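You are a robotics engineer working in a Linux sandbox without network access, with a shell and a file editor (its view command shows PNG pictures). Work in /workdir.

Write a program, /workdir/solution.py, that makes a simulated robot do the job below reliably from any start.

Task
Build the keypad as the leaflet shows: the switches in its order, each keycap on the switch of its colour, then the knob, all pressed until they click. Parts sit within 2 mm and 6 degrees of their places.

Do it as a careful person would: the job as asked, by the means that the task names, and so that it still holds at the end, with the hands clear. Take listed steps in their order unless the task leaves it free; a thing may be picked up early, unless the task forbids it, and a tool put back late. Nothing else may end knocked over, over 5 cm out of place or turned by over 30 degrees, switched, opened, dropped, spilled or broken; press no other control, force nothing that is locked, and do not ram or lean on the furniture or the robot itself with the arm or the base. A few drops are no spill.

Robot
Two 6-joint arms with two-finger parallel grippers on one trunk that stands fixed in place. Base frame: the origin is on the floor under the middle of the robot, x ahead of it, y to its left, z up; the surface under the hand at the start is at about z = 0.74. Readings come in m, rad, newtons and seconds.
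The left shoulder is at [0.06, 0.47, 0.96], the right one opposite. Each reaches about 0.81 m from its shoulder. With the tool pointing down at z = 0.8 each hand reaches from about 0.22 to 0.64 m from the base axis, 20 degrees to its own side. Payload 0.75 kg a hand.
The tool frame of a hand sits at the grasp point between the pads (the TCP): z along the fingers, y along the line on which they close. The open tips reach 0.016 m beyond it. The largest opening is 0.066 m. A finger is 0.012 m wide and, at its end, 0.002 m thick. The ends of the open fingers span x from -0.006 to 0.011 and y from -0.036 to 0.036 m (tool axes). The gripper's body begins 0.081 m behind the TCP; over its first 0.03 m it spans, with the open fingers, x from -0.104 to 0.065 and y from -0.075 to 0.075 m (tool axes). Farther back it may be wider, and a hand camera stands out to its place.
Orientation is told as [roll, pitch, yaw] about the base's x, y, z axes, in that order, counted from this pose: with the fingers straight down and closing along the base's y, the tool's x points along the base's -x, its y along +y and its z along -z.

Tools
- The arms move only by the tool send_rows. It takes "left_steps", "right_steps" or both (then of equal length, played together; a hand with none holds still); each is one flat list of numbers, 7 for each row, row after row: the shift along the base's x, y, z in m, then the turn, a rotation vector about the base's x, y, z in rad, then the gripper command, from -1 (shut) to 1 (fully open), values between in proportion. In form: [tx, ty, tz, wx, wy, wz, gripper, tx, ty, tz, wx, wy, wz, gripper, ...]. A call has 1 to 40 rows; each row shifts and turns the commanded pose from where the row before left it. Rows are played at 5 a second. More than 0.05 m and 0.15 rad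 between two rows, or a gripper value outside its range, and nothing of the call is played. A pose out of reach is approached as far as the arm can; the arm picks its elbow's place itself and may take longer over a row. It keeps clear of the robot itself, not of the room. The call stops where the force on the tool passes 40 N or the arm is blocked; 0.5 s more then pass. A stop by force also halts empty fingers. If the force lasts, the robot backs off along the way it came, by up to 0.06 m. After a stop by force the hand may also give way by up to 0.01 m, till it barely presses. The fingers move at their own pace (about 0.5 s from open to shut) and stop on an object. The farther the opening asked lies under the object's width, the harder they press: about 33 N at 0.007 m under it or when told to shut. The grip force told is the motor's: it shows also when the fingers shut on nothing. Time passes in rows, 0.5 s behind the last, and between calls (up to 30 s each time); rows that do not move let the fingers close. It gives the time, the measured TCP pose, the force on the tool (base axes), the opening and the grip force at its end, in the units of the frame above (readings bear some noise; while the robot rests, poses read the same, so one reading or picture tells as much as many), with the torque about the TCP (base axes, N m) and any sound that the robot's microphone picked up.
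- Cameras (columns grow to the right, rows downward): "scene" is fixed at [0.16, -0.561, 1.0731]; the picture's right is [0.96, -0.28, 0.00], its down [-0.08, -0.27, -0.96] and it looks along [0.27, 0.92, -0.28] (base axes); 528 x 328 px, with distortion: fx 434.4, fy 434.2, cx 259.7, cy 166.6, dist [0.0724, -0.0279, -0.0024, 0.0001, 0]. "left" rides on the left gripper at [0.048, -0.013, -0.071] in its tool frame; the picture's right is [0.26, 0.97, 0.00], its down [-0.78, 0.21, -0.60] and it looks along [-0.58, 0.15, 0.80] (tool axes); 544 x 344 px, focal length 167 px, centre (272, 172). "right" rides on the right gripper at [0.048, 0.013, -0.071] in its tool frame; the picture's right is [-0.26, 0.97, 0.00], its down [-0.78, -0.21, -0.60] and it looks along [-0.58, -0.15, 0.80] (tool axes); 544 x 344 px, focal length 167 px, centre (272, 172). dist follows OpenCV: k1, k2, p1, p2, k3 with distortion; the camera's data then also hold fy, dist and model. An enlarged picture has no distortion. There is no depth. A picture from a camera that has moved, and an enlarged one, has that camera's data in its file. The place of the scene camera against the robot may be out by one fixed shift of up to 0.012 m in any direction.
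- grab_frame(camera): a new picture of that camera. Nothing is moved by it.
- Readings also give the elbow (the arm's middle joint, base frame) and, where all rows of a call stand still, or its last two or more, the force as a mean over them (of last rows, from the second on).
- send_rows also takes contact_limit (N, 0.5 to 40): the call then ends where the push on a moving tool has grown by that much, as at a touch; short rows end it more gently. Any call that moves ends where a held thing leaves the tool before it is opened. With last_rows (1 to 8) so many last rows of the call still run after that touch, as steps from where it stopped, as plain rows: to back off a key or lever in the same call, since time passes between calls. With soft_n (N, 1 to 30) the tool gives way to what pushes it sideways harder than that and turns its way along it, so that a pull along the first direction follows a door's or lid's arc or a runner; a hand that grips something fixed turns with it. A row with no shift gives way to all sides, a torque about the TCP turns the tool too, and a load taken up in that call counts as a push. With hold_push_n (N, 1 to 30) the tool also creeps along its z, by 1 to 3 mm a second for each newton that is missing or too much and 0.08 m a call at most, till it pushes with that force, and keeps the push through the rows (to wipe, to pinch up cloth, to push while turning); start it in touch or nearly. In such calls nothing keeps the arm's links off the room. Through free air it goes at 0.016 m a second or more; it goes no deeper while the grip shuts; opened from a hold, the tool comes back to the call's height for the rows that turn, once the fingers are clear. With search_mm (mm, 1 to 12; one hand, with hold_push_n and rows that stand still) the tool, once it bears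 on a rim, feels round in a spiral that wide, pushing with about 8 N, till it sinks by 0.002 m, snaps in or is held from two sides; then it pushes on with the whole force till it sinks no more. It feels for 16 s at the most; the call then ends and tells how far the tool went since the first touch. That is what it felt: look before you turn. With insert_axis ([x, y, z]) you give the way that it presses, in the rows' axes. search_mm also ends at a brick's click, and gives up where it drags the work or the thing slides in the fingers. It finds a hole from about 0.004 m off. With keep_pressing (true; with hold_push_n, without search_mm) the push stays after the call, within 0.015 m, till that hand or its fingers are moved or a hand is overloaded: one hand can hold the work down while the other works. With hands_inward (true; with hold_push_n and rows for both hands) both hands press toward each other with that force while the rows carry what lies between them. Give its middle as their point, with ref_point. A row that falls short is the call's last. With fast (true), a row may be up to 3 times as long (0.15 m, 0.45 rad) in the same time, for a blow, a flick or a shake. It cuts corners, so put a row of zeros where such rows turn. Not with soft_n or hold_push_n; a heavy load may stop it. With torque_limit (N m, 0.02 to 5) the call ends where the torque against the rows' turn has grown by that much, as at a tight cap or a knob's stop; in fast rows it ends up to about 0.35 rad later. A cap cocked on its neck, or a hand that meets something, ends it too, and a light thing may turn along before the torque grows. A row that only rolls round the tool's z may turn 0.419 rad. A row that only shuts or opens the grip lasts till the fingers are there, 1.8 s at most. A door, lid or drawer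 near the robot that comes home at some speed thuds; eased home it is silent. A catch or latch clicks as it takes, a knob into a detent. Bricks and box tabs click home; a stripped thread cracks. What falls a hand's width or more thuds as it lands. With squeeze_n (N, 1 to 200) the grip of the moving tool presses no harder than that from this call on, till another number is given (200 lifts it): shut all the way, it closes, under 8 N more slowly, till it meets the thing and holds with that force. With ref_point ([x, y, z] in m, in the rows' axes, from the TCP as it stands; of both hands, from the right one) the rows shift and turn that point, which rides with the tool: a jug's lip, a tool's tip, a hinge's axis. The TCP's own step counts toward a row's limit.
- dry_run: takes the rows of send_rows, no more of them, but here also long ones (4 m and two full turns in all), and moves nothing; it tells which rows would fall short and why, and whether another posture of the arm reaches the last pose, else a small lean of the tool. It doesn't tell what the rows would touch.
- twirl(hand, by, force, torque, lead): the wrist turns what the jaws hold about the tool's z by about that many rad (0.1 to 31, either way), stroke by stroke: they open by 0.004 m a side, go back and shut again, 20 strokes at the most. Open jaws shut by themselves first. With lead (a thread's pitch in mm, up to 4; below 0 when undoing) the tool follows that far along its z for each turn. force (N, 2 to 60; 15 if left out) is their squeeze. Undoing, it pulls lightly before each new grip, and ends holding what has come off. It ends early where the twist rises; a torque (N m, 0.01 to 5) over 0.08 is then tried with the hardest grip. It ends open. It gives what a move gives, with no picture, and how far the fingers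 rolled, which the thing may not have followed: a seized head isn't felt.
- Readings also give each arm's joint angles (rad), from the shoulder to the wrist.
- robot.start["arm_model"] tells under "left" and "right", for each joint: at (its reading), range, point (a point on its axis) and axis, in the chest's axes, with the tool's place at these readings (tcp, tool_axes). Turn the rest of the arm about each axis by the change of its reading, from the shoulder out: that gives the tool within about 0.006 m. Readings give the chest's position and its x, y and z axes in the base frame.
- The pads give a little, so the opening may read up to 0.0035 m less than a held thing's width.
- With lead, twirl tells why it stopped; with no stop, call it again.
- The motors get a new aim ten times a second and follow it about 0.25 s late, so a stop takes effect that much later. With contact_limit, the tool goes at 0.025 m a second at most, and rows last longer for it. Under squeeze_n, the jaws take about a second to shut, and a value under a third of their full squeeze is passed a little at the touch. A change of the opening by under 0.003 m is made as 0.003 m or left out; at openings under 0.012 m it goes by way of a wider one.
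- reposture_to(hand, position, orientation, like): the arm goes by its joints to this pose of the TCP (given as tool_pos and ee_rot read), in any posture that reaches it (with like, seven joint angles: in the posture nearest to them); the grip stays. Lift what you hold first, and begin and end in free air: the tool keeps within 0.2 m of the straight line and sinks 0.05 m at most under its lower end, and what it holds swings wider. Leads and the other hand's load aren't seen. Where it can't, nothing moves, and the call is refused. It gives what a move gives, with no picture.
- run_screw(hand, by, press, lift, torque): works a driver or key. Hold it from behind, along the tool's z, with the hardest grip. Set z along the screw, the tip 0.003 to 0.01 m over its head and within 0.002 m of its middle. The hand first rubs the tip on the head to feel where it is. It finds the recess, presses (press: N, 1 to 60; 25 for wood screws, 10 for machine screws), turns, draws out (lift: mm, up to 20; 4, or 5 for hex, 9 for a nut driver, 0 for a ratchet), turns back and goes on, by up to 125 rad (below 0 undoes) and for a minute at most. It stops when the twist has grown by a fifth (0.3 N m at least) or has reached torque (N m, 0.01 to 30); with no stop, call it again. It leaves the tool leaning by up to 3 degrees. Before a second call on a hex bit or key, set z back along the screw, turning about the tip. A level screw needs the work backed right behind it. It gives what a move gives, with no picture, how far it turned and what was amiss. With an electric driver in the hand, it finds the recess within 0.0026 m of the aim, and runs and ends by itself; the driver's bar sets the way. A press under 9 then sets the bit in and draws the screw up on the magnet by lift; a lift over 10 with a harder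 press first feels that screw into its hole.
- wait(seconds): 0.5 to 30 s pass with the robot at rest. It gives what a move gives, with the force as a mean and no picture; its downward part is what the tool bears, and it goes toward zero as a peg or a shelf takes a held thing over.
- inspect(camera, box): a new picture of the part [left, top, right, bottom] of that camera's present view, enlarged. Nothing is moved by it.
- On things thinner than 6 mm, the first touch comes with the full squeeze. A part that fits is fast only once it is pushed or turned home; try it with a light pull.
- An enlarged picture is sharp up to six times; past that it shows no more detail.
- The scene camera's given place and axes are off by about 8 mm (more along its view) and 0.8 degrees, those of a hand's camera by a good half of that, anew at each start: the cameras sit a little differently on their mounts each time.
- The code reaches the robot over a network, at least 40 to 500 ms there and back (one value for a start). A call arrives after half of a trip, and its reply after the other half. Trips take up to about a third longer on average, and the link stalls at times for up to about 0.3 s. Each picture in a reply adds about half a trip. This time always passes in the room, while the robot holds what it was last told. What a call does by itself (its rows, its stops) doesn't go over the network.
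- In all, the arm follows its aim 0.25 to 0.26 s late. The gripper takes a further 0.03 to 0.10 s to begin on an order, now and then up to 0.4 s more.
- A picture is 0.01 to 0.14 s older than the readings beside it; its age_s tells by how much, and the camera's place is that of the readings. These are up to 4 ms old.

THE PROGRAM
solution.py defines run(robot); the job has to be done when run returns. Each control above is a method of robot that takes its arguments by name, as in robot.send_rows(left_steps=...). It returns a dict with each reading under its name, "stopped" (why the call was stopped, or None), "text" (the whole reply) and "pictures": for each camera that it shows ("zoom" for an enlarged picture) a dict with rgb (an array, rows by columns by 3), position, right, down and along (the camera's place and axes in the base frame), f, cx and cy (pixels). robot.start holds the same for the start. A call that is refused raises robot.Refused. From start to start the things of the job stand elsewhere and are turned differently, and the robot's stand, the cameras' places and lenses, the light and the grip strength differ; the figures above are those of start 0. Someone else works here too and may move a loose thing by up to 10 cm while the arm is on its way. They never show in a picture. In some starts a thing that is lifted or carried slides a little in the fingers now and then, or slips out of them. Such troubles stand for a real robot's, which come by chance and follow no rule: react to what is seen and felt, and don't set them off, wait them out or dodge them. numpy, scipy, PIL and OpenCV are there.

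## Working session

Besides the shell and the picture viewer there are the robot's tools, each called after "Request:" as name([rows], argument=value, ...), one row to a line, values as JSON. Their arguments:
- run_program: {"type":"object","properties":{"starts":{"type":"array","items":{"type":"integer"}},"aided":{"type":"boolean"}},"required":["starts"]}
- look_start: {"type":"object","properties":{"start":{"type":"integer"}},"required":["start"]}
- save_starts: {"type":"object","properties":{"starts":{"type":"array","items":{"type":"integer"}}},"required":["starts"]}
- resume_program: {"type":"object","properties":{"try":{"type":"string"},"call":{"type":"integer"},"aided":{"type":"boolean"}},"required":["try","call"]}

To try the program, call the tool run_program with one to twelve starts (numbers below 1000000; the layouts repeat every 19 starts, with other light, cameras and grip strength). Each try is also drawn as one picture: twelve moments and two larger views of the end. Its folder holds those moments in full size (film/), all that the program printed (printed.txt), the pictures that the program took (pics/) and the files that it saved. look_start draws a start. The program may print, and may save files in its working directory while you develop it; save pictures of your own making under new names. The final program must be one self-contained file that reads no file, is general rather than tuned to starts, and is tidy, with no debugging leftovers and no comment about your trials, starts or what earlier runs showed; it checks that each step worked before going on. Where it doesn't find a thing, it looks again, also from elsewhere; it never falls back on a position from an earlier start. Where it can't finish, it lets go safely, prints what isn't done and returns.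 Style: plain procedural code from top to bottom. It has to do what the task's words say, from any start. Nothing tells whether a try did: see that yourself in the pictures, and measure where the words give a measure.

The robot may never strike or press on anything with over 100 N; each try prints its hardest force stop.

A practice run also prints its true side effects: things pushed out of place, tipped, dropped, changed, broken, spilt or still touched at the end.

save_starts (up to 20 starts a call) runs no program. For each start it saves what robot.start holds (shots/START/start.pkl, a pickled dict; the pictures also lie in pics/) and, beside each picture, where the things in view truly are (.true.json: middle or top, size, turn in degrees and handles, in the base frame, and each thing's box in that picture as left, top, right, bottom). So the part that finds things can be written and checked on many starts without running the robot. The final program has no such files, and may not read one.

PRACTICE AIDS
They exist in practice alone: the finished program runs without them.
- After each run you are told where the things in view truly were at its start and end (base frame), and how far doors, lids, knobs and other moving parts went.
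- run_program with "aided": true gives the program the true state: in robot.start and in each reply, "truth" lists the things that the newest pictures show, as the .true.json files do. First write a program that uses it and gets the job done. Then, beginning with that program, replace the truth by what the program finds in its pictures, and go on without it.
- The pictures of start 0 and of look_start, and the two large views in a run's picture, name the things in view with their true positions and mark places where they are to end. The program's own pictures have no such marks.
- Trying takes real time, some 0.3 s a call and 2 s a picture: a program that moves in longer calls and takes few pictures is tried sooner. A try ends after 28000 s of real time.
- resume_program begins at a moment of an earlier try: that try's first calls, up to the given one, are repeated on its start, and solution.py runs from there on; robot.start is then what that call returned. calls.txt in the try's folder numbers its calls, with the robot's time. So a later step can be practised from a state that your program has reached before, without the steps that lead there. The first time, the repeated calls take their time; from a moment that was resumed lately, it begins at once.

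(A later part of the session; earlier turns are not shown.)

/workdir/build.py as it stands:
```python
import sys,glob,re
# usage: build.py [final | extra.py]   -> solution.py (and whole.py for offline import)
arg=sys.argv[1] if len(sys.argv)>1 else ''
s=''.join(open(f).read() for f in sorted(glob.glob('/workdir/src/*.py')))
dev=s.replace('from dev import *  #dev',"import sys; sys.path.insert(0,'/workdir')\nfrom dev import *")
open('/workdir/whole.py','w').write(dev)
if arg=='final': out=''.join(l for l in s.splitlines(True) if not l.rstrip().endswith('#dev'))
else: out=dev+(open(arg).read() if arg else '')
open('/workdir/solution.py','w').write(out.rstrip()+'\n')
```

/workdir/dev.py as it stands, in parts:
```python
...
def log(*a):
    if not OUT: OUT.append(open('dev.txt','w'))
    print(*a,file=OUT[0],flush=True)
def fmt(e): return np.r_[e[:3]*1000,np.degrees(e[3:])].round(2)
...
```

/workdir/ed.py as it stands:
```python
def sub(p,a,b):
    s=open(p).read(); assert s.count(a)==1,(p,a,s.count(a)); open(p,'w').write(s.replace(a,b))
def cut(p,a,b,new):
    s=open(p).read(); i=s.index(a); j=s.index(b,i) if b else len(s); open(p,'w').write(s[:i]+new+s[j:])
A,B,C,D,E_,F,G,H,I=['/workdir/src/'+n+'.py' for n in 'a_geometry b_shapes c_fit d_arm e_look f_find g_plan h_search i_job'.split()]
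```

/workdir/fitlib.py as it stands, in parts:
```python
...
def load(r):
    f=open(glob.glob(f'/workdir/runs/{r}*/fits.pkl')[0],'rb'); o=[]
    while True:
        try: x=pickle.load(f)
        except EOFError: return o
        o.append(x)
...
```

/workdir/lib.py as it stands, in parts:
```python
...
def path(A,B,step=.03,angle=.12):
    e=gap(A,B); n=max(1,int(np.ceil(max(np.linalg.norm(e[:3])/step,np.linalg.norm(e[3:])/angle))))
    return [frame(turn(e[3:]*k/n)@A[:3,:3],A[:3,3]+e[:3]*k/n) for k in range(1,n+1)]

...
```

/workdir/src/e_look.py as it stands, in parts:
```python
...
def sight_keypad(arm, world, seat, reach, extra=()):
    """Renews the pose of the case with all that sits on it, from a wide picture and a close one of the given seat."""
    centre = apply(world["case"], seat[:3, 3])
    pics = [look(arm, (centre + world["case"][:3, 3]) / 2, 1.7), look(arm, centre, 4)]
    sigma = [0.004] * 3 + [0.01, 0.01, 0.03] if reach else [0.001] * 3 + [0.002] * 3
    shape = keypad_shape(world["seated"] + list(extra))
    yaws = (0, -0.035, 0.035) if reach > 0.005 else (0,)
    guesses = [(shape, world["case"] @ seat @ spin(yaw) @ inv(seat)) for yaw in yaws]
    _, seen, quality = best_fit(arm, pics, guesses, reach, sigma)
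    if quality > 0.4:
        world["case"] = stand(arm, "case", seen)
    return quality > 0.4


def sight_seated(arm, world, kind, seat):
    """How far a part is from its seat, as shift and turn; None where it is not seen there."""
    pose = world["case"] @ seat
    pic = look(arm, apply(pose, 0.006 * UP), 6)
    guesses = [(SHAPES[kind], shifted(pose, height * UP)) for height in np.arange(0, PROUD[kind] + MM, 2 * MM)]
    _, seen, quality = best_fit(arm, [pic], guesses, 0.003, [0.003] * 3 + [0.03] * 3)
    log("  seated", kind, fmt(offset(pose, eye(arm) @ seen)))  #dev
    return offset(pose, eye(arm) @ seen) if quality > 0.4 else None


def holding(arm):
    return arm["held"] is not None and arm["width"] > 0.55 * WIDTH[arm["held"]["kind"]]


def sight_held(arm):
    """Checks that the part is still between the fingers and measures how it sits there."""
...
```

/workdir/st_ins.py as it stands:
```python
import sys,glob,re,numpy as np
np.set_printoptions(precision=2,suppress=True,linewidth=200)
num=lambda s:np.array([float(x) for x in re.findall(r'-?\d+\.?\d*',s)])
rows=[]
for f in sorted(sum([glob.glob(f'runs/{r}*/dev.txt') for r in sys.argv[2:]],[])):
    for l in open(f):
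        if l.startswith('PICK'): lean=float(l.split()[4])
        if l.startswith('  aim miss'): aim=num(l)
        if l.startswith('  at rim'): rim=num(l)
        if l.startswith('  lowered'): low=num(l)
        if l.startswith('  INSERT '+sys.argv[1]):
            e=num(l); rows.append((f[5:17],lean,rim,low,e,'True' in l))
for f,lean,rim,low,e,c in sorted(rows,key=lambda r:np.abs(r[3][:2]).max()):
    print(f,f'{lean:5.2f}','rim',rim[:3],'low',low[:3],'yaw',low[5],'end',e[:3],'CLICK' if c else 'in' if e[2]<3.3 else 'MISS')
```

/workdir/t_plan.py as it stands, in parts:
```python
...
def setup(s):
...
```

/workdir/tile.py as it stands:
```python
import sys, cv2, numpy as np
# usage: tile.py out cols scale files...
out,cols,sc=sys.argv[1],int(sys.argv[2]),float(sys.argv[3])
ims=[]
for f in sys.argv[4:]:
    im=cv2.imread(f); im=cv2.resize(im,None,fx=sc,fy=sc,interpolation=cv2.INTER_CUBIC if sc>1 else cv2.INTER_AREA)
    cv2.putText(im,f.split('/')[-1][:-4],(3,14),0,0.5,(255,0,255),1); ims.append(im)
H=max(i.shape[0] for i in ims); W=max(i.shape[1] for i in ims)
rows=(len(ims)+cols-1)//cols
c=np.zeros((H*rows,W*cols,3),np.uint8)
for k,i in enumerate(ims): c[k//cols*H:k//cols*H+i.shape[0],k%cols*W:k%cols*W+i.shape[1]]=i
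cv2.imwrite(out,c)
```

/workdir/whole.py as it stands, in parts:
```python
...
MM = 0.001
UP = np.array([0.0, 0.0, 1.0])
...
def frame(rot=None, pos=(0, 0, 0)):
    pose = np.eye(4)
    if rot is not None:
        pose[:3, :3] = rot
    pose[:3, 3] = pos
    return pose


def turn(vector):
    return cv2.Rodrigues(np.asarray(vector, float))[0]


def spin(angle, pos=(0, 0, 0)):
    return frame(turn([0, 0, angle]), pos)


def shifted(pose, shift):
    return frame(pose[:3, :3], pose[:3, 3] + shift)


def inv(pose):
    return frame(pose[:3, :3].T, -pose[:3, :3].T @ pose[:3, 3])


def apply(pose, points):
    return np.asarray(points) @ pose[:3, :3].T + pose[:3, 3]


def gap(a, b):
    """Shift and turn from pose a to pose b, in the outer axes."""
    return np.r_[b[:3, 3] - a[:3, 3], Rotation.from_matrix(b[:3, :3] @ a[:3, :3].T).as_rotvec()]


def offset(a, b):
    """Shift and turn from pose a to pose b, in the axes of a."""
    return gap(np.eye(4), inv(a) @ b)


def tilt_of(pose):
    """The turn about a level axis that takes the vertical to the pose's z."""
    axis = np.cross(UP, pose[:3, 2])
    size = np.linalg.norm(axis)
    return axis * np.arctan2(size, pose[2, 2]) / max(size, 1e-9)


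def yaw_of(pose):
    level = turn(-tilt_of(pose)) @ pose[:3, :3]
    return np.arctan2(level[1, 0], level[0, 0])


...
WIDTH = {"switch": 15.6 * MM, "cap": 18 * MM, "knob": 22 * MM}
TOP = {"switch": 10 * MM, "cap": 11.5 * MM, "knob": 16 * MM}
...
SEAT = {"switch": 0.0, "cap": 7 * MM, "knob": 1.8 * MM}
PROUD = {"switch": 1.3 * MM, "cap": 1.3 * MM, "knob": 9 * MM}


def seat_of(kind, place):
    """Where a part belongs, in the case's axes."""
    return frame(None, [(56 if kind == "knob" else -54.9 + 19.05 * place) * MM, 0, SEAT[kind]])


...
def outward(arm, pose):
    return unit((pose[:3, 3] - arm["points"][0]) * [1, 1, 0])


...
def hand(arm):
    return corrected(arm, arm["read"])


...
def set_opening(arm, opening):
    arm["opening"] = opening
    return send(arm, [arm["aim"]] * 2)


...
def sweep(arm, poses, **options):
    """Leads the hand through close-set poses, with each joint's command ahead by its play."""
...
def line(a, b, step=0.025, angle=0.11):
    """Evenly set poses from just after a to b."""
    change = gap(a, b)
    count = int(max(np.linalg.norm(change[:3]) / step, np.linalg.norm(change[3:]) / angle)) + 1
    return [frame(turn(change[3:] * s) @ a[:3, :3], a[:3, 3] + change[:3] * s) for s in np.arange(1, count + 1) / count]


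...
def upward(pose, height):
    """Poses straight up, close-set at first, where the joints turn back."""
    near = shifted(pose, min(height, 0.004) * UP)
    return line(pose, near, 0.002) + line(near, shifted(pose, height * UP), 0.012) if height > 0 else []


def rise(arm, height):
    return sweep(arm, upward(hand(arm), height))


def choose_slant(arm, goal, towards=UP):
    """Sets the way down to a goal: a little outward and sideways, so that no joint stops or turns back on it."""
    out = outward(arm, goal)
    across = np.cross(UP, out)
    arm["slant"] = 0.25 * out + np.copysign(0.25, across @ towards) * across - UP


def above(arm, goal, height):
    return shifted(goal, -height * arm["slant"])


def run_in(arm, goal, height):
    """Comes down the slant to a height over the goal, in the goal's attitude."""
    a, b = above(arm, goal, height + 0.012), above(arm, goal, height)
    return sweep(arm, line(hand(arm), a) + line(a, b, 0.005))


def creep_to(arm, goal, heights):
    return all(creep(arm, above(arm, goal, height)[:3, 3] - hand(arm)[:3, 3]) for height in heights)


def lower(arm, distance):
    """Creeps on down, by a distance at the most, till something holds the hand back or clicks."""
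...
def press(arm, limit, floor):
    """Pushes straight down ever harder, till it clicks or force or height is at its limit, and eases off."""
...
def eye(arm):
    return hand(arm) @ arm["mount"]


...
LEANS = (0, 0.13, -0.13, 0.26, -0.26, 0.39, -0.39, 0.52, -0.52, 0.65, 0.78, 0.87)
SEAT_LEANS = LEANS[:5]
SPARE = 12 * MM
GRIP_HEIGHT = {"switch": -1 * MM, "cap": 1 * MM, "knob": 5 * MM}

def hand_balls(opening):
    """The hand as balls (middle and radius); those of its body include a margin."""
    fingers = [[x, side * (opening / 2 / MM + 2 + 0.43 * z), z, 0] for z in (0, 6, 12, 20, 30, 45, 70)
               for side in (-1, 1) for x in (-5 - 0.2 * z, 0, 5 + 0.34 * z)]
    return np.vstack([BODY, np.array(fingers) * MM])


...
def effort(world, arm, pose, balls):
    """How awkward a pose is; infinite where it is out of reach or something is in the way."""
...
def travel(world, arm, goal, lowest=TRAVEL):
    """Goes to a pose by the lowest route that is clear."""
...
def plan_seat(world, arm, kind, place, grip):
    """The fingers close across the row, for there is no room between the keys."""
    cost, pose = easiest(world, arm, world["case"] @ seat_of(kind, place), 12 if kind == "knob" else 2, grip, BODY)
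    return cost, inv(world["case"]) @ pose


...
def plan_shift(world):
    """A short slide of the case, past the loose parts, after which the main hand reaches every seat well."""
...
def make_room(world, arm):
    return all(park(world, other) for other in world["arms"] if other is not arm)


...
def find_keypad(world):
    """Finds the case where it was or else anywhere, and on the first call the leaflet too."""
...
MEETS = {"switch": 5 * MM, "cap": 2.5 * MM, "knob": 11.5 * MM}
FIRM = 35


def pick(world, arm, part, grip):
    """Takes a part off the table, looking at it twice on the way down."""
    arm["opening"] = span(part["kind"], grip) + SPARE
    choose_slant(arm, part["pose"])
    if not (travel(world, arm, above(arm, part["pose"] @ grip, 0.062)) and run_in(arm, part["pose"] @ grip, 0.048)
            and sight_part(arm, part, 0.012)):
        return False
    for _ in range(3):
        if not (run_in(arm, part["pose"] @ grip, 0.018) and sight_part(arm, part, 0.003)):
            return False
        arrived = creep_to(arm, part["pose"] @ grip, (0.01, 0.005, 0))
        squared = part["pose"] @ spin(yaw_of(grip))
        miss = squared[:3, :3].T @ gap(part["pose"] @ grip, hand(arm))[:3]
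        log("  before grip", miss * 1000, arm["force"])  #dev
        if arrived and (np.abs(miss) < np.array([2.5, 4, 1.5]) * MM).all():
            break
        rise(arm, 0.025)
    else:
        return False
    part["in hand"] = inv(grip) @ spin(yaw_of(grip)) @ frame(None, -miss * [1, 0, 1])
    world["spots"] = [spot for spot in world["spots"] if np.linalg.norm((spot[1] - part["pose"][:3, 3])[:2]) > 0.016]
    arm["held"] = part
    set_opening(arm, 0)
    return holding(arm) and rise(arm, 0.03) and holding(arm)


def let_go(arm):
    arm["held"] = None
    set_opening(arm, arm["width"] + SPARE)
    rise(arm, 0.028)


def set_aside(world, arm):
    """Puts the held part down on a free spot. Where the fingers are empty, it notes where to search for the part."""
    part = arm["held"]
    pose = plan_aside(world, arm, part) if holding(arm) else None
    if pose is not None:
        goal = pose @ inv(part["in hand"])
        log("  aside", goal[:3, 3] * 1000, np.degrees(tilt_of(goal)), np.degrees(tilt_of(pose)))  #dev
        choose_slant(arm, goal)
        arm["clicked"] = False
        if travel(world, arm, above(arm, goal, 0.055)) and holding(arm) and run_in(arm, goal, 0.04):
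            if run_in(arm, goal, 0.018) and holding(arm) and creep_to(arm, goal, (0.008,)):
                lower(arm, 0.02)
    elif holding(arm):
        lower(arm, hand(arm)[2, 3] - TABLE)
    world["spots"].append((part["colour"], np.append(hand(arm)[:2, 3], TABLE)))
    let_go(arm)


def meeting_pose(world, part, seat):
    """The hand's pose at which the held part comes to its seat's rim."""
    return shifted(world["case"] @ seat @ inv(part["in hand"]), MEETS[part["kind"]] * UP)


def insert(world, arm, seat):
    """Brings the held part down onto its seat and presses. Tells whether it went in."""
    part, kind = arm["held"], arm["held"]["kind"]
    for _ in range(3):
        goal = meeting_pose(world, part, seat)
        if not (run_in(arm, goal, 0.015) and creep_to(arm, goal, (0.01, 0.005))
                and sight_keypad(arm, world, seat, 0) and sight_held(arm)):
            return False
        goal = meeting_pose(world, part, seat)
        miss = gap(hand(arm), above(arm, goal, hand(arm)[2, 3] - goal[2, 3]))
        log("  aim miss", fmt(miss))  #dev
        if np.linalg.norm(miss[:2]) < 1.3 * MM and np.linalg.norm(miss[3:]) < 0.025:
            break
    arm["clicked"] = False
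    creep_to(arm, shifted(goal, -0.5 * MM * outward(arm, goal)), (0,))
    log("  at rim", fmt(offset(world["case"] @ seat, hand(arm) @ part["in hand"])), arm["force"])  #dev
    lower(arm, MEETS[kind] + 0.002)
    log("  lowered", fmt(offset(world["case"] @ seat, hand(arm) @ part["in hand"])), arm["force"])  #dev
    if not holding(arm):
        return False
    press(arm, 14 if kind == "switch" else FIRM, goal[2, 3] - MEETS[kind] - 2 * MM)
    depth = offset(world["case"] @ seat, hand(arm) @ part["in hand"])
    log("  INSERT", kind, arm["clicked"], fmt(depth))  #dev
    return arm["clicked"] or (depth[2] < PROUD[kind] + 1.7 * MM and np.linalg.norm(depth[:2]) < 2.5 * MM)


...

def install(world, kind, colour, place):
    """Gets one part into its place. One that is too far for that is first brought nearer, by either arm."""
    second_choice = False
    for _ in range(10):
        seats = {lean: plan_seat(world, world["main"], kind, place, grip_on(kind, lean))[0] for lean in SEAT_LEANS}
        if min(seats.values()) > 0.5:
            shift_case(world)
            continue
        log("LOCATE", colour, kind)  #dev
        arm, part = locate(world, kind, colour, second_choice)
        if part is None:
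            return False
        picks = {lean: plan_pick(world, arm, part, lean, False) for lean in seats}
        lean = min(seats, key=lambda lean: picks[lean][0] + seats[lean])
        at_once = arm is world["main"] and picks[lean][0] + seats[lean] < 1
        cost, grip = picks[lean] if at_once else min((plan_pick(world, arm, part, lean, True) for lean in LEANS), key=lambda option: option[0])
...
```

```bash
cd /workdir && python3 st_ins.py knob 022 023 024 025 | cut -c1-200; python3 st_ins.py cap 022 023 024 025 | cut -c1-200; grep -h "PUSH" runs/025*/dev.txt | cut -c1-100; python3 -c "
import json,glob
for t in json.load(open(glob.glob('shots/4/pics/*scene.true.json')[0])): print(t)" 2>&1 | cut -c1-250 | head -20
```

```text
025_start194  0.00 rim [-0.71 -0.66 11.52] low [ 0.19 -0.22  0.92] yaw -0.18 end [ 0.18 -0.14 -0.49] CLICK
025_start201  0.13 rim [ 0.14  0.81 12.25] low [-0.27  0.59  0.33] yaw 0.38 end [-0.29  0.58 -0.73] CLICK
025_start195  0.00 rim [ 0.03 -0.55 12.73] low [0.86 0.58 1.94] yaw -0.09 end [1.08 0.25 0.23] CLICK
022_start0/d  0.00 rim [-0.43  0.43 12.08] low [0.87 0.11 1.68] yaw 0.02 end [1.07 0.24 0.28] CLICK
025_start207  0.00 rim [-0.39  0.38 11.26] low [0.93 0.29 1.56] yaw -0.25 end [ 1.12 -0.31  0.16] CLICK
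025_start203  0.00 rim [ 2.89 -0.46 15.57] low [ 3.36 -0.38 15.57] yaw -0.37 end [-1.45 -1.16 -2.17] in
025_start195  0.00 rim [-0.63  0.46  3.3 ] low [ 0.01 -0.    1.5 ] yaw 0.23 end [ 0.38  0.06 -1.89] in
025_start192  0.26 rim [0.65 0.71 2.56] low [0.05 0.08 2.06] yaw 0.14 end [ 0.38 -0.06  0.31] CLICK
025_start195  0.00 rim [-0.47 -0.19  3.9 ] low [-0.02 -0.08  0.91] yaw -0.02 end [-0.03  0.46 -1.2 ] CLICK
025_start203  0.00 rim [0.24 0.03 2.69] low [0.17 0.16 0.8 ] yaw -0.01 end [-0.01  0.19 -0.98] CLICK
023_start192  0.00 rim [0.49 0.51 1.98] low [0.2  0.06 0.38] yaw -0.09 end [ 0.2  -0.14 -1.34] CLICK
023_start201  0.00 rim [-0.08 -0.88  3.08] low [0.28 0.22 0.67] yaw -0.13 end [-0.11  0.57 -7.81] in
025_start195  0.00 rim [-0.36 -0.71  4.24] low [ 0.3  -0.09  0.88] yaw -0.07 end [ 0.03  0.02 -0.98] CLICK
023_start192 -0.13 rim [-0.02 -0.15  1.81] low [-0.3  -0.32  1.61] yaw 0.17 end [ 0.08 -0.06  0.47] CLICK
025_start207  0.26 rim [ 0.02 -0.04  2.3 ] low [0.37 0.37 0.71] yaw 0.13 end [ 0.36 -0.08 -0.49] CLICK
025_start203  0.00 rim [-0.96  0.22  3.3 ] low [0.39 0.07 0.7 ] yaw -0.03 end [ 0.16 -0.33 -0.49] CLICK
025_start203  0.00 rim [ 0.21 -0.66  3.37] low [0.41 0.04 0.67] yaw -0.1 end [ 0.48 -0.24 -2.41] in
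025_start194  0.26 rim [0.07 0.38 3.62] low [0.14 0.49 0.82] yaw 0.3 end [ 0.84  1.03 -0.29] CLICK
025_start201  0.00 rim [-0.78  0.09  3.69] low [-0.06  0.49  1.08] yaw 0.33 end [-0.17  0.48 -0.21] CLICK
023_start192 -0.26 rim [0.17 0.24 2.4 ] low [-0.41 -0.53  0.8 ] yaw -0.03 end [-0.23 -0.54 -0.22] CLICK
022_start0/d  0.00 rim [-0.75  0.24  3.22] low [-0.01  0.55  0.81] yaw 0.17 end [-0.27  0.26 -0.29] CLICK
025_start203  0.13 rim [0.65 0.13 4.77] low [0.56 0.39 0.77] yaw -0.06 end [ 0.2   0.03 -0.51] CLICK
025_start194  0.00 rim [-1.08 -0.68  1.57] low [-0.58 -0.16  1.47] yaw 0.41 end [-0.64 -0.36  0.14] CLICK
023_start201  0.00 rim [0.19 0.57 2.49] low [0.5  0.59 0.31] yaw 0.05 end [13.01 23.24 32.33] MISS
025_start195  0.13 rim [-0.08  0.68  4.78] low [-0.59  0.44  1.49] yaw 0.13 end [-0.46  0.68 -0.75] CLICK
022_start0/d  0.00 rim [0.29 0.05 1.45] low [0.57 0.6  0.04] yaw 0.28 end [ 0.3   0.29 -0.96] CLICK
025_start194  0.13 rim [0.67 1.49 3.21] low [0.05 0.61 0.51] yaw -0.57 end [-0.04  0.6  -0.52] CLICK
022_start0/d  0.00 rim [-0.23 -0.33  3.4 ] low [0.5  0.67 1.59] yaw 0.7 end [-0.03  0.51  0.1 ] CLICK
025_start195  0.00 rim [ 1.11 -1.16  4.89] low [ 0.69 -0.31  0.7 ] yaw -0.23 end [ 0.62 -0.05 -2.99] CLICK
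025_start194  0.00 rim [0.43 0.23 2.06] low [-0.22 -0.72  0.46] yaw 0.1 end [ 0.26 -0.58 -0.85] CLICK
023_start192  0.00 rim [0.04 0.44 3.56] low [-0.45 -0.79  0.47] yaw 0.02 end [-0.38 -1.22 -0.45] CLICK
025_start203  0.13 rim [0.42 0.79 2.35] low [-0.79  0.44  0.86] yaw -0.15 end [-0.35  0.85 -0.36] CLICK
023_start201  0.00 rim [ 0.16 -0.87  1.38] low [-0.1  -0.84 -4.06] yaw 0.01 end [ -7.59  -0.66 -12.85] in
022_start0/d  0.00 rim [0.54 0.56 3.79] low [0.51 0.85 0.89] yaw -0.11 end [ 0.13  0.46 -0.81] CLICK
025_start207  0.00 rim [-0.2   0.71  2.94] low [-0.15  0.85  0.74] yaw -0.02 end [ 0.14  0.52 -0.55] CLICK
025_start194  0.00 rim [-0.42 -0.17  2.27] low [-0.4  -0.9  -0.24] yaw 0.06 end [-0.29 -0.7  -1.33] CLICK
025_start207  0.00 rim [0.07 1.36 2.83] low [0.69 0.92 0.73] yaw -0.39 end [ 0.34  0.96 -0.56] CLICK
025_start201  0.00 rim [-0.1 -0.   2.4] low [0.3  0.94 0.3 ] yaw 0.43 end [-0.2   0.56 -1.1 ] CLICK
025_start192  0.00 rim [ 0.87 -0.22  5.02] low [ 0.99 -0.16  0.61] yaw 0.0 end [ 0.7  -0.19 -0.5 ] CLICK
023_start201  0.00 rim [-0.94 -1.96  2.93] low [-1.04 -1.02  0.53] yaw 0.07 end [-1.19 -1.31 -7.97] in
025_start201  0.00 rim [-0.03 -2.57  2.75] low [-0.21 -1.04  0.44] yaw 0.19 end [-0.08 -0.72 -3.96] in
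023_start201  0.00 rim [-1.65 -1.48  2.44] low [-1.29 -0.73  0.74] yaw 0.25 end [-1.41 -1.14 -7.75] in
025_start201  0.00 rim [-1.6   0.65  3.44] low [-1.31 -0.55  0.35] yaw 0.11 end [-1.47 -0.54 -0.76] CLICK
025_start192  0.00 rim [-0.14 -1.25  4.84] low [ 0.24 -1.44  0.65] yaw 0.07 end [ 0.04 -1.83 -0.97] CLICK
025_start207  0.00 rim [-0.27  0.07  2.97] low [1.46 0.17 1.26] yaw 0.2 end [ 0.92  0.58 -0.42] CLICK
025_start207  0.00 rim [1.19 0.14 4.88] low [1.5  0.21 0.88] yaw -0.01 end [ 1.09  0.19 -0.81] CLICK
025_start192  0.13 rim [-1.54 -1.42  7.67] low [-1.66 -1.43  7.57] yaw 0.05 end [-1.93 -1.6   6.  ] CLICK
025_start201  0.00 rim [ 2.02 -0.94  3.63] low [ 1.86 -0.1   0.73] yaw 0.28 end [ 2.06 -0.5  -3.77] CLICK
022_start0/d  0.00 rim [1.43 1.37 3.19] low [ 1.01  2.21 -3.39] yaw 0.27 end [ 0.82  2.55 -5.41] CLICK
  PUSH True [-0.36 -2.08 10.43  0.1  -1.11  1.1 ]
  PUSH True [-0.46 -1.79  6.97  0.88 -1.55 -0.37]
  PUSH True [-0.13 -0.08 10.72 -0.07 -1.89 -0.31]
  PUSH False [ 4.89 -5.11  7.46  1.2  12.93 -0.2 ]
  PUSH False [ 3.8  -4.49  7.85  1.8  13.77  0.31]
  PUSH True [-0.92 -4.02  9.69  1.45 13.63 -0.24]
  PUSH True [ 0.47 -4.5  10.18  1.43 14.34 -0.36]
  PUSH True [-0.93  0.19 11.49  0.2  14.5  -1.3 ]
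  PUSH True [-0.25 -1.69 11.37  0.93  7.94 -0.52]
  PUSH True [ 0.22 -0.44 10.71  1.39 -1.87 -0.48]
  PUSH True [ 0.   -0.38 10.31  0.22  0.16  0.38]
  PUSH True [0.56 3.2  9.27 0.24 2.36 1.61]
  PUSH True [-0.26  0.52 11.62  0.05  5.97  0.31]
  PUSH True [-0.88 -0.38 11.18  0.84  0.2  -0.27]
  PUSH True [ 2.56 -1.94 10.68  0.38 -1.45 -0.34]
  PUSH True [ 0.9   0.31 10.49 -0.08 -7.46 -0.15]
  PUSH True [ 0.67  0.21 10.64  1.73 -0.1  -0.25]
  PUSH True [ 3.26 -1.71 11.52 -0.3   0.88 -0.13]
  PUSH True [-0.31 -0.95 10.37  0.77 -2.31  0.43]
  PUSH True [-0.15  0.41 10.4  -1.18 -0.69 -1.03]
  PUSH True [-0.6  -1.46 10.52  0.99 -0.5  -0.33]
  PUSH True [-1.02  2.57 10.86  0.71 -3.53  0.19]
  PUSH True [ 0.86  1.22 10.42 -0.56 -1.93 -0.17]
  PUSH True [ 0.3   0.99 11.06 -0.43 -1.72 -0.1 ]
  PUSH True [  0.14  -1.48  10.38  -0.43 -15.94  -0.49]
  PUSH True [ 1.21 -0.38 10.21 -0.86 -0.91 -0.65]
  PUSH True [-0.48  0.59 10.43 -0.32 -0.52 -0.79]
  PUSH True [-0.3  -0.34 10.97 -0.06  0.75 -0.69]
  PUSH True [ 1.36  0.65 11.17 -0.36 -4.32  0.64]
  PUSH True [ 1.18  0.29 10.58 -0.19  0.29  0.25]
  PUSH True [ 0.19  0.42 10.67 -0.95 -0.79  0.21]
  PUSH True [-0.86  0.45 10.87 -0.25 -0.2   0.9 ]
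  PUSH True [-0.21  0.35 11.3   0.03  4.41 -0.23]
time_s
things
```

```bash
cd /workdir && ls runs/025_start201/ | grep -v "scan\|sight" | head -40 | tr '\n' ' '; ls runs/025_start201/pics | head -5;  ls runs/025_start201/*sight_seated* | tail -3; f1=$(ls runs/025_start201/*read_leaflet*|head -1); f2=$(ls runs/025_start201/*sight_seated* | tail -1); f3=$(ls runs/025_start201/*sight_keypad.jpg | tail -1); f4=$(ls runs/025_start201/*identify.jpg | tail -1); python3 tile.py tmp/t.png 2 1.0 $f1 $f2 $f3 $f4
```

```text
003_read_leaflet.jpg 010_fingers.jpg 012_locate_case.jpg 013_locate_case.jpg 015_identify.jpg 027_identify.jpg 029_identify.jpg 030_fingers.jpg 032_identify.jpg 036_identify.jpg 040_identify.jpg 050_identify.jpg 052_identify.jpg 062_identify.jpg 064_identify.jpg 076_identify.jpg 088_identify.jpg 104_identify.jpg 114_identify.jpg 126_identify.jpg 137_identify.jpg 141_identify.jpg 152_identify.jpg calls.txt dev.txt film film.png fits.pkl pics printed.txt solution.py 000_left.json
000_left.png
000_right.json
000_right.png
000_scene.json
runs/025_start201/135_sight_seated.jpg
runs/025_start201/150_sight_seated.jpg
runs/025_start201/160_sight_seated.jpg
```

View /workdir/tmp/t.png

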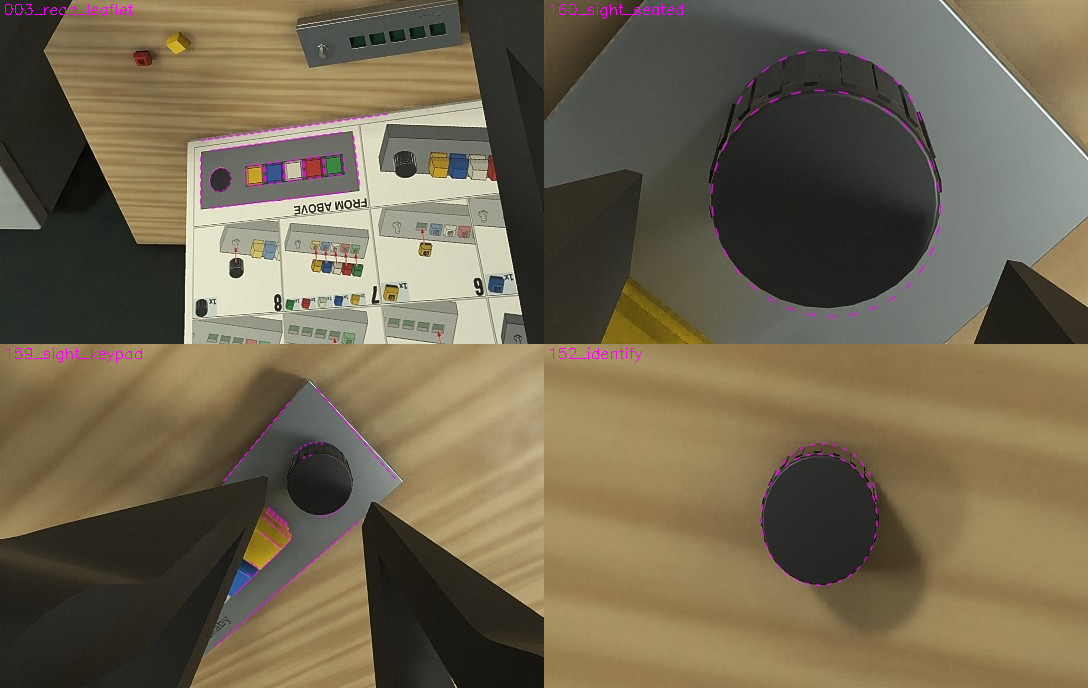

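```bash
cd /workdir && cat > tmp/edit1.py <<'EOF'
import sys; sys.path.insert(0,'/workdir')
from ed import *
sub(B,'''PROUD = {"switch": 1.3 * MM, "cap": 1.3 * MM, "knob": 9 * MM}
''','''PROUD = 1.3 * MM
PITCH = 19.05 * MM
''')
sub(B,'''[(56 if kind == "knob" else -54.9 + 19.05 * place) * MM, 0, SEAT[kind]]''','''[56 * MM if kind == "knob" else place * PITCH - 54.9 * MM, 0, SEAT[kind]]''')
sub(E_,'''    yaws = (0, -0.035, 0.035) if reach > 0.005 else (0,)
    guesses = [(shape, world["case"] @ seat @ spin(yaw) @ inv(seat)) for yaw in yaws]
''','''    changes = [spin(0), spin(-0.035), spin(0.035), spin(0, [-PITCH, 0, 0]), spin(0, [PITCH, 0, 0])]
    guesses = [(shape, world["case"] @ seat @ change @ inv(seat)) for change in changes[:5 if reach > 0.005 else 1]]
''')
sub(E_,'''for height in np.arange(0, PROUD[kind] + MM, 2 * MM)]''','''for height in (0, 2 * MM)]''')
cut(I,'def insert(','def install(','''def is_in(off):
    return off[2] < 3.2 * MM and np.linalg.norm(off[:2]) < 2.5 * MM


def insert(world, arm, seat, drift):
    """Brings the held part down onto its seat, aiming against the drift, and presses. Gives how far off it came down."""
    part, kind = arm["held"], arm["held"]["kind"]
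    for _ in range(3):
        goal = shifted(meeting_pose(world, part, seat), -drift)
        if not (run_in(arm, goal, 0.015) and creep_to(arm, goal, (0.01, 0.005))
                and sight_keypad(arm, world, seat, 0) and sight_held(arm)):
            return None
        goal = shifted(meeting_pose(world, part, seat), -drift)
        miss = gap(hand(arm), above(arm, goal, hand(arm)[2, 3] - goal[2, 3]))
        log("  aim miss", fmt(miss))  #dev
        if np.linalg.norm(miss[:2]) < 1.3 * MM and np.linalg.norm(miss[3:]) < 0.025:
            break
    creep_to(arm, goal, (0,))
    log("  at rim", fmt(offset(world["case"] @ seat, hand(arm) @ part["in hand"])), arm["force"])  #dev
    lower(arm, MEETS[kind] + 0.002)
    off = gap(world["case"] @ seat, hand(arm) @ part["in hand"])
    log("  lowered", fmt(offset(world["case"] @ seat, hand(arm) @ part["in hand"])), arm["force"])  #dev
    if not holding(arm):
        return None
    press(arm, FIRM if is_in(off) and kind != "switch" else LIGHT, goal[2, 3] - MEETS[kind] - 2 * MM)
    log("  INSERT", kind, arm["clicked"], fmt(offset(world["case"] @ seat, hand(arm) @ part["in hand"])))  #dev
    return off[:3]


def bring(world, arm, place):
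    """Carries the held part to the keypad and tries till it is in. Gives its seat, or None."""
    part, missed = arm["held"], np.zeros(3)
    arm["clicked"] = False
    for _ in range(8):
        cost, seat = plan_seat(world, arm, part["kind"], place, inv(part["in hand"]))
        if not (np.isfinite(cost) and holding(arm)):
            return None
        goal = meeting_pose(world, part, seat)
        choose_slant(arm, goal, -world["case"][:3, 0])
        if not (travel(world, arm, above(arm, goal, 0.042)) and holding(arm) and run_in(arm, goal, 0.028) and sight_held(arm)):
            continue
        if not sight_keypad(arm, world, seat, 0.008):
            if not find_keypad(world):
                return None
            continue
        off = insert(world, arm, seat, (1.3 * MM * arm["slant"] + 0.4 * MM * outward(arm, goal) + missed) * [1, 1, 0])
        if off is not None:
            if arm["clicked"] or is_in(gap(world["case"] @ seat, hand(arm) @ part["in hand"])):
                return seat
            missed = np.clip(missed + 0.35 * off, -MM, MM)
    return None


def push_home(world, arm, kind, seat, height):
    """Presses with the shut fingertips on a part that stands a height over its seat, in the attitude that the hand has."""
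    home = frame(hand(arm)[:3, :3], apply(world["case"] @ seat, TOP[kind] * UP))
    goal = shifted(home, (height + 2 * MM) * UP)
    set_opening(arm, 0)
    for _ in range(3):
        if run_in(arm, goal, 0.015) and creep_to(arm, goal, (0.01, 0.005, 0)) and np.linalg.norm(gap(hand(arm), goal)[:2]) < 1.8 * MM:
            log("  push from", fmt(offset(world["case"] @ seat, hand(arm))))  #dev
            lower(arm, height + 0.005)
            press(arm, FIRM, home[2, 3] - 4 * MM)
            break
    log("  PUSH", arm["clicked"], fmt(offset(world["case"] @ seat, hand(arm))))  #dev
    rise(arm, 0.018)
    set_opening(arm, WIDTH[kind] + SPARE)


def settle(world, arm, kind, seat):
    """Checks that a part that was let go sits on its seat, and pushes it home if it has not clicked yet."""
    for _ in range(4):
        lifted = shifted(seat, (0 if arm["clicked"] else PROUD) * UP)
        off = sight_seated(arm, world, kind, seat) if sight_keypad(arm, world, seat, 0.004, [(kind, lifted)]) else None
        if arm["clicked"]:
            return True
        if off is None or np.linalg.norm(off[:2]) > 3 * MM:
            return False
        push_home(world, arm, kind, seat, max(off[2], PROUD))
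    return arm["clicked"]


def shift_case(world):
    """Takes the case by its sides and moves it to where its seats are easy to reach."""
    arm, shift, balls = world["main"], plan_shift(world), hand_balls(WIDEST)
    if shift is None:
        return
    grips = [spin(yaw, np.array([x, -2, -9]) * MM) @ frame(turn([0, -lean, 0]) @ turn([roll, 0, 0]))
             for x in (0, -20, 20, -40, 40, -60, 60) for yaw in (0, np.pi) for lean in LEANS for roll in (0, 0.1, -0.1, 0.2, -0.2)]
    costs = [max(effort(world, arm, world["case"] @ grip, balls),
                 effort({**world, "case": shifted(world["case"], shift)}, arm, shifted(world["case"], shift) @ grip, balls))
             + 3 * abs(grip[0, 3]) + abs(grip[2, 1]) for grip in grips]
    grip = grips[np.argmin(costs)]
    log("SHIFT", shift, round(min(costs), 2), fmt(offset(np.eye(4), grip)))  #dev
    if not (np.isfinite(min(costs)) and make_room(world, arm)):
        return
    arm["opening"] = WIDEST
    choose_slant(arm, world["case"] @ grip)
    arm["slant"] *= [0.6, 0.6, 1]
    if (travel(world, arm, above(arm, world["case"] @ grip, 0.055)) and run_in(arm, world["case"] @ grip, 0.04)
            and sight_keypad(arm, world, frame(None, grip[:3, 3] * [1, 0, 0]), 0.008) and run_in(arm, world["case"] @ grip, 0.022)
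            and creep_to(arm, world["case"] @ grip, (0.015, 0.007, 0)) and set_opening(arm, 0) and arm["width"] > 0.04):
        start = hand(arm)
        goal = shifted(start, shift)
        if sweep(arm, upward(start, 0.006) + line(shifted(start, 0.006 * UP), shifted(goal, 0.006 * UP), 0.006)):
            run_in(arm, goal, 0)
        world["case"] = shifted(world["case"], gap(start, hand(arm))[:3] * [1, 1, 0])
    let_go(arm)
    find_keypad(world)


''')
sub(I,'FIRM = 35\n','LIGHT, FIRM = 14, 35\n')
sub(G,'SPARE = 12 * MM\n','WIDEST, SPARE = 66 * MM, 12 * MM\n')
sub(I,'''    second_choice = False
    for _ in range(10):''','''    second_choice, shifts = False, 0
    for _ in range(12):''')
sub(I,'''        if min(seats.values()) > 0.5:
            shift_case(world)
''','''        if min(seats.values()) > 0.5 and shifts < 3:
            shift_case(world)
            shifts += 1
''')
s=open(H).read().replace('0.066','WIDEST'); open(H,'w').write(s)
EOF
python3 tmp/edit1.py && python3 build.py && cat t_plan.py
```

```text
import pickle,numpy as np,sys,json,glob,re
import dev; dev.OUT.append(open('/dev/null','w'))
from whole import *
from reach import truth
class R:
    def __init__(s,n): s.start=pickle.load(open(f'shots/{n}/start.pkl','rb'))
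    def grab_frame(s,camera): return s.start
KIND={'switch':'switch','keycap':'cap','knob':'knob'}
def setup(s):
    th=truth(s); r=R(s); arms=[new_arm(r,n) for n in('left','right')]
    c=th['keypad case']; case=spin(np.radians(c['yaw']),[*c['centre'][:2],PLATE])@frame(None,[0,.003,0])
    l=th.get('keypad leaflet')
    l=l or {2:dict(yaw=-94.5,centre=[.815,.11]),11:dict(yaw=-79,centre=[.784,.196])}.get(s)
    leaf=l and spin(np.radians(l['yaw']),[*l['centre'][:2],TABLE])@frame(None,[0,-.0965,0])
    parts=[]
    for n,t in th.items():
        k=KIND.get(n.split()[-1])
        if k and 'speaker' not in n: parts.append(dict(kind=k,colour='black' if k=='knob' else n.split()[0],pose=spin(np.radians(t['yaw']),[*t['centre'][:2],RESTS_AT[k]])))
    w=dict(arms=arms,case=case,leaflet=leaf,order=['green','red','white','blue','yellow'],seated=[],spots=[(p['colour'],np.append(p['pose'][:2,3],TABLE)) for p in parts],table=np.ones(GRID.shape[:2],bool))
    w['main']=min(arms,key=lambda a:radius(a,case))
    return w,parts
if __name__=='__main__':
  import time
  for s in (map(int,sys.argv[1:]) if sys.argv[1:] else range(19)):
    w,parts=setup(s); m=w['main']
    out=[]; worst=0
    for k,pl in [('switch',0),('switch',4),('knob',0)]:
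        c,l=min((plan_seat(w,m,k,pl,grip_on(k,l))[0],l) for l in LEANS[:5]); worst=max(worst,c)
        out.append(f"{k}{pl} r{radius(m,w['case']@seat_of(k,pl)):.3f} c{c:.2f} l{l}")
    t=time.time()
    print(s,m['name'],len(parts),'leaflet' if w['leaflet'] is not None else 'NOLEAF',' | '.join(out),*([plan_shift(w),round(time.time()-t,1)] if worst>.25 else []))
    for p in parts:
        if min(plan_pick(w,a,p,l,False)[0] for a in w['arms'] for l in LEANS[:5])<.5: continue
        res=[min((plan_pick(w,a,p,l,True)+(l,) for l in LEANS),key=lambda o:o[0]) for a in w['arms']]
        print('     ',p['colour'],p['kind'],p['pose'][:2,3],[f"r{radius(a,p['pose']):.3f} c{c:.2f} l{l} t{np.degrees(yaw_of(g))%90:.0f}" for a,(c,g,l) in zip(w['arms'],res)])
```

```bash
cd /workdir && cat > tmp/edit2.py <<'EOF'
import sys; sys.path.insert(0,'/workdir')
from ed import *
sub(I,'''        if sweep(arm, upward(start, 0.006) + line(shifted(start, 0.006 * UP), shifted(goal, 0.006 * UP), 0.006)):
            run_in(arm, goal, 0)
''','''        if sweep(arm, upward(start, 0.008) + line(shifted(start, 0.008 * UP), above(arm, goal, 0.015), 0.008)):
            run_in(arm, goal, 0.003)
        lower(arm, 0.012)
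''')
sub(I,'''    arm["clicked"] = False
    for _ in range(8):''','''    for _ in range(8):''')
sub(I,'''        choose_slant(arm, goal)
        arm["clicked"] = False
''','''        choose_slant(arm, goal)
''')
sub(I,'''    arm["held"] = part
''','''    arm["held"], arm["clicked"] = part, False
''')
sub(I,'''    arm["opening"] = WIDEST
''','''    arm["opening"], arm["clicked"] = WIDEST, False
''')
EOF
python3 tmp/edit2.py && python3 build.py && cat > tmp/t_shift.py <<'EOF'
import sys; sys.path.insert(0,'/workdir')
from t_plan import *
import time
for s in (4,5):
    world,parts=setup(s); arm=world['main']; t=time.time()
    shift=plan_shift(world); balls=hand_balls(WIDEST)
    grips = [spin(yaw, np.array([x, -2, -9]) * MM) @ frame(turn([0, -lean, 0]) @ turn([roll, 0, 0]))
             for x in (0, -20, 20, -40, 40, -60, 60) for yaw in (0, np.pi) for lean in LEANS for roll in (0, 0.1, -0.1, 0.2, -0.2)]
    costs = [max(effort(world, arm, world["case"] @ grip, balls),
                 effort({**world, "case": shifted(world["case"], shift)}, arm, shifted(world["case"], shift) @ grip, balls))
             + 3 * abs(grip[0, 3]) + abs(grip[2, 1]) for grip in grips]
    print(s,shift,time.time()-t,np.isfinite(costs).sum())
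    for i in np.argsort(costs)[:4]: print(round(costs[i],2),dev.fmt(offset(np.eye(4),grips[i])),round(np.degrees(yaw_of(grips[i]))),np.degrees(tilt_of(grips[i])))
EOF
python3 tmp/t_shift.py
```

```text
4 [0.03 0.   0.  ] 6.042395830154419 163
0.64 [  0.    -2.    -9.    11.59 -17.86 177.99] 179 [11.49  7.35 -0.  ]
0.65 [  0.    -2.    -9.    -0.   -17.97 179.1 ] 180 [11.46 -0.    0.  ]
0.65 [ 20.    -2.    -9.    11.59 -17.86 177.99] 179 [11.49  7.35 -0.  ]
0.65 [ 20.    -2.    -9.    -0.   -17.97 179.1 ] 180 [11.46 -0.    0.  ]
5 [-0.04  0.04  0.  ] 7.643101692199707 355
0.19 [ 60.  -2.  -9.   0.   0. 180.] 180 [0. 0. 0.]
0.23 [40. -2. -9.  0.  0.  0.] 0 [0. 0. 0.]
0.23 [ 40.  -2.  -9.   0.   0. 180.] 180 [0. 0. 0.]
0.23 [60. -2. -9.  0.  0.  0.] 0 [0. 0. 0.]
```

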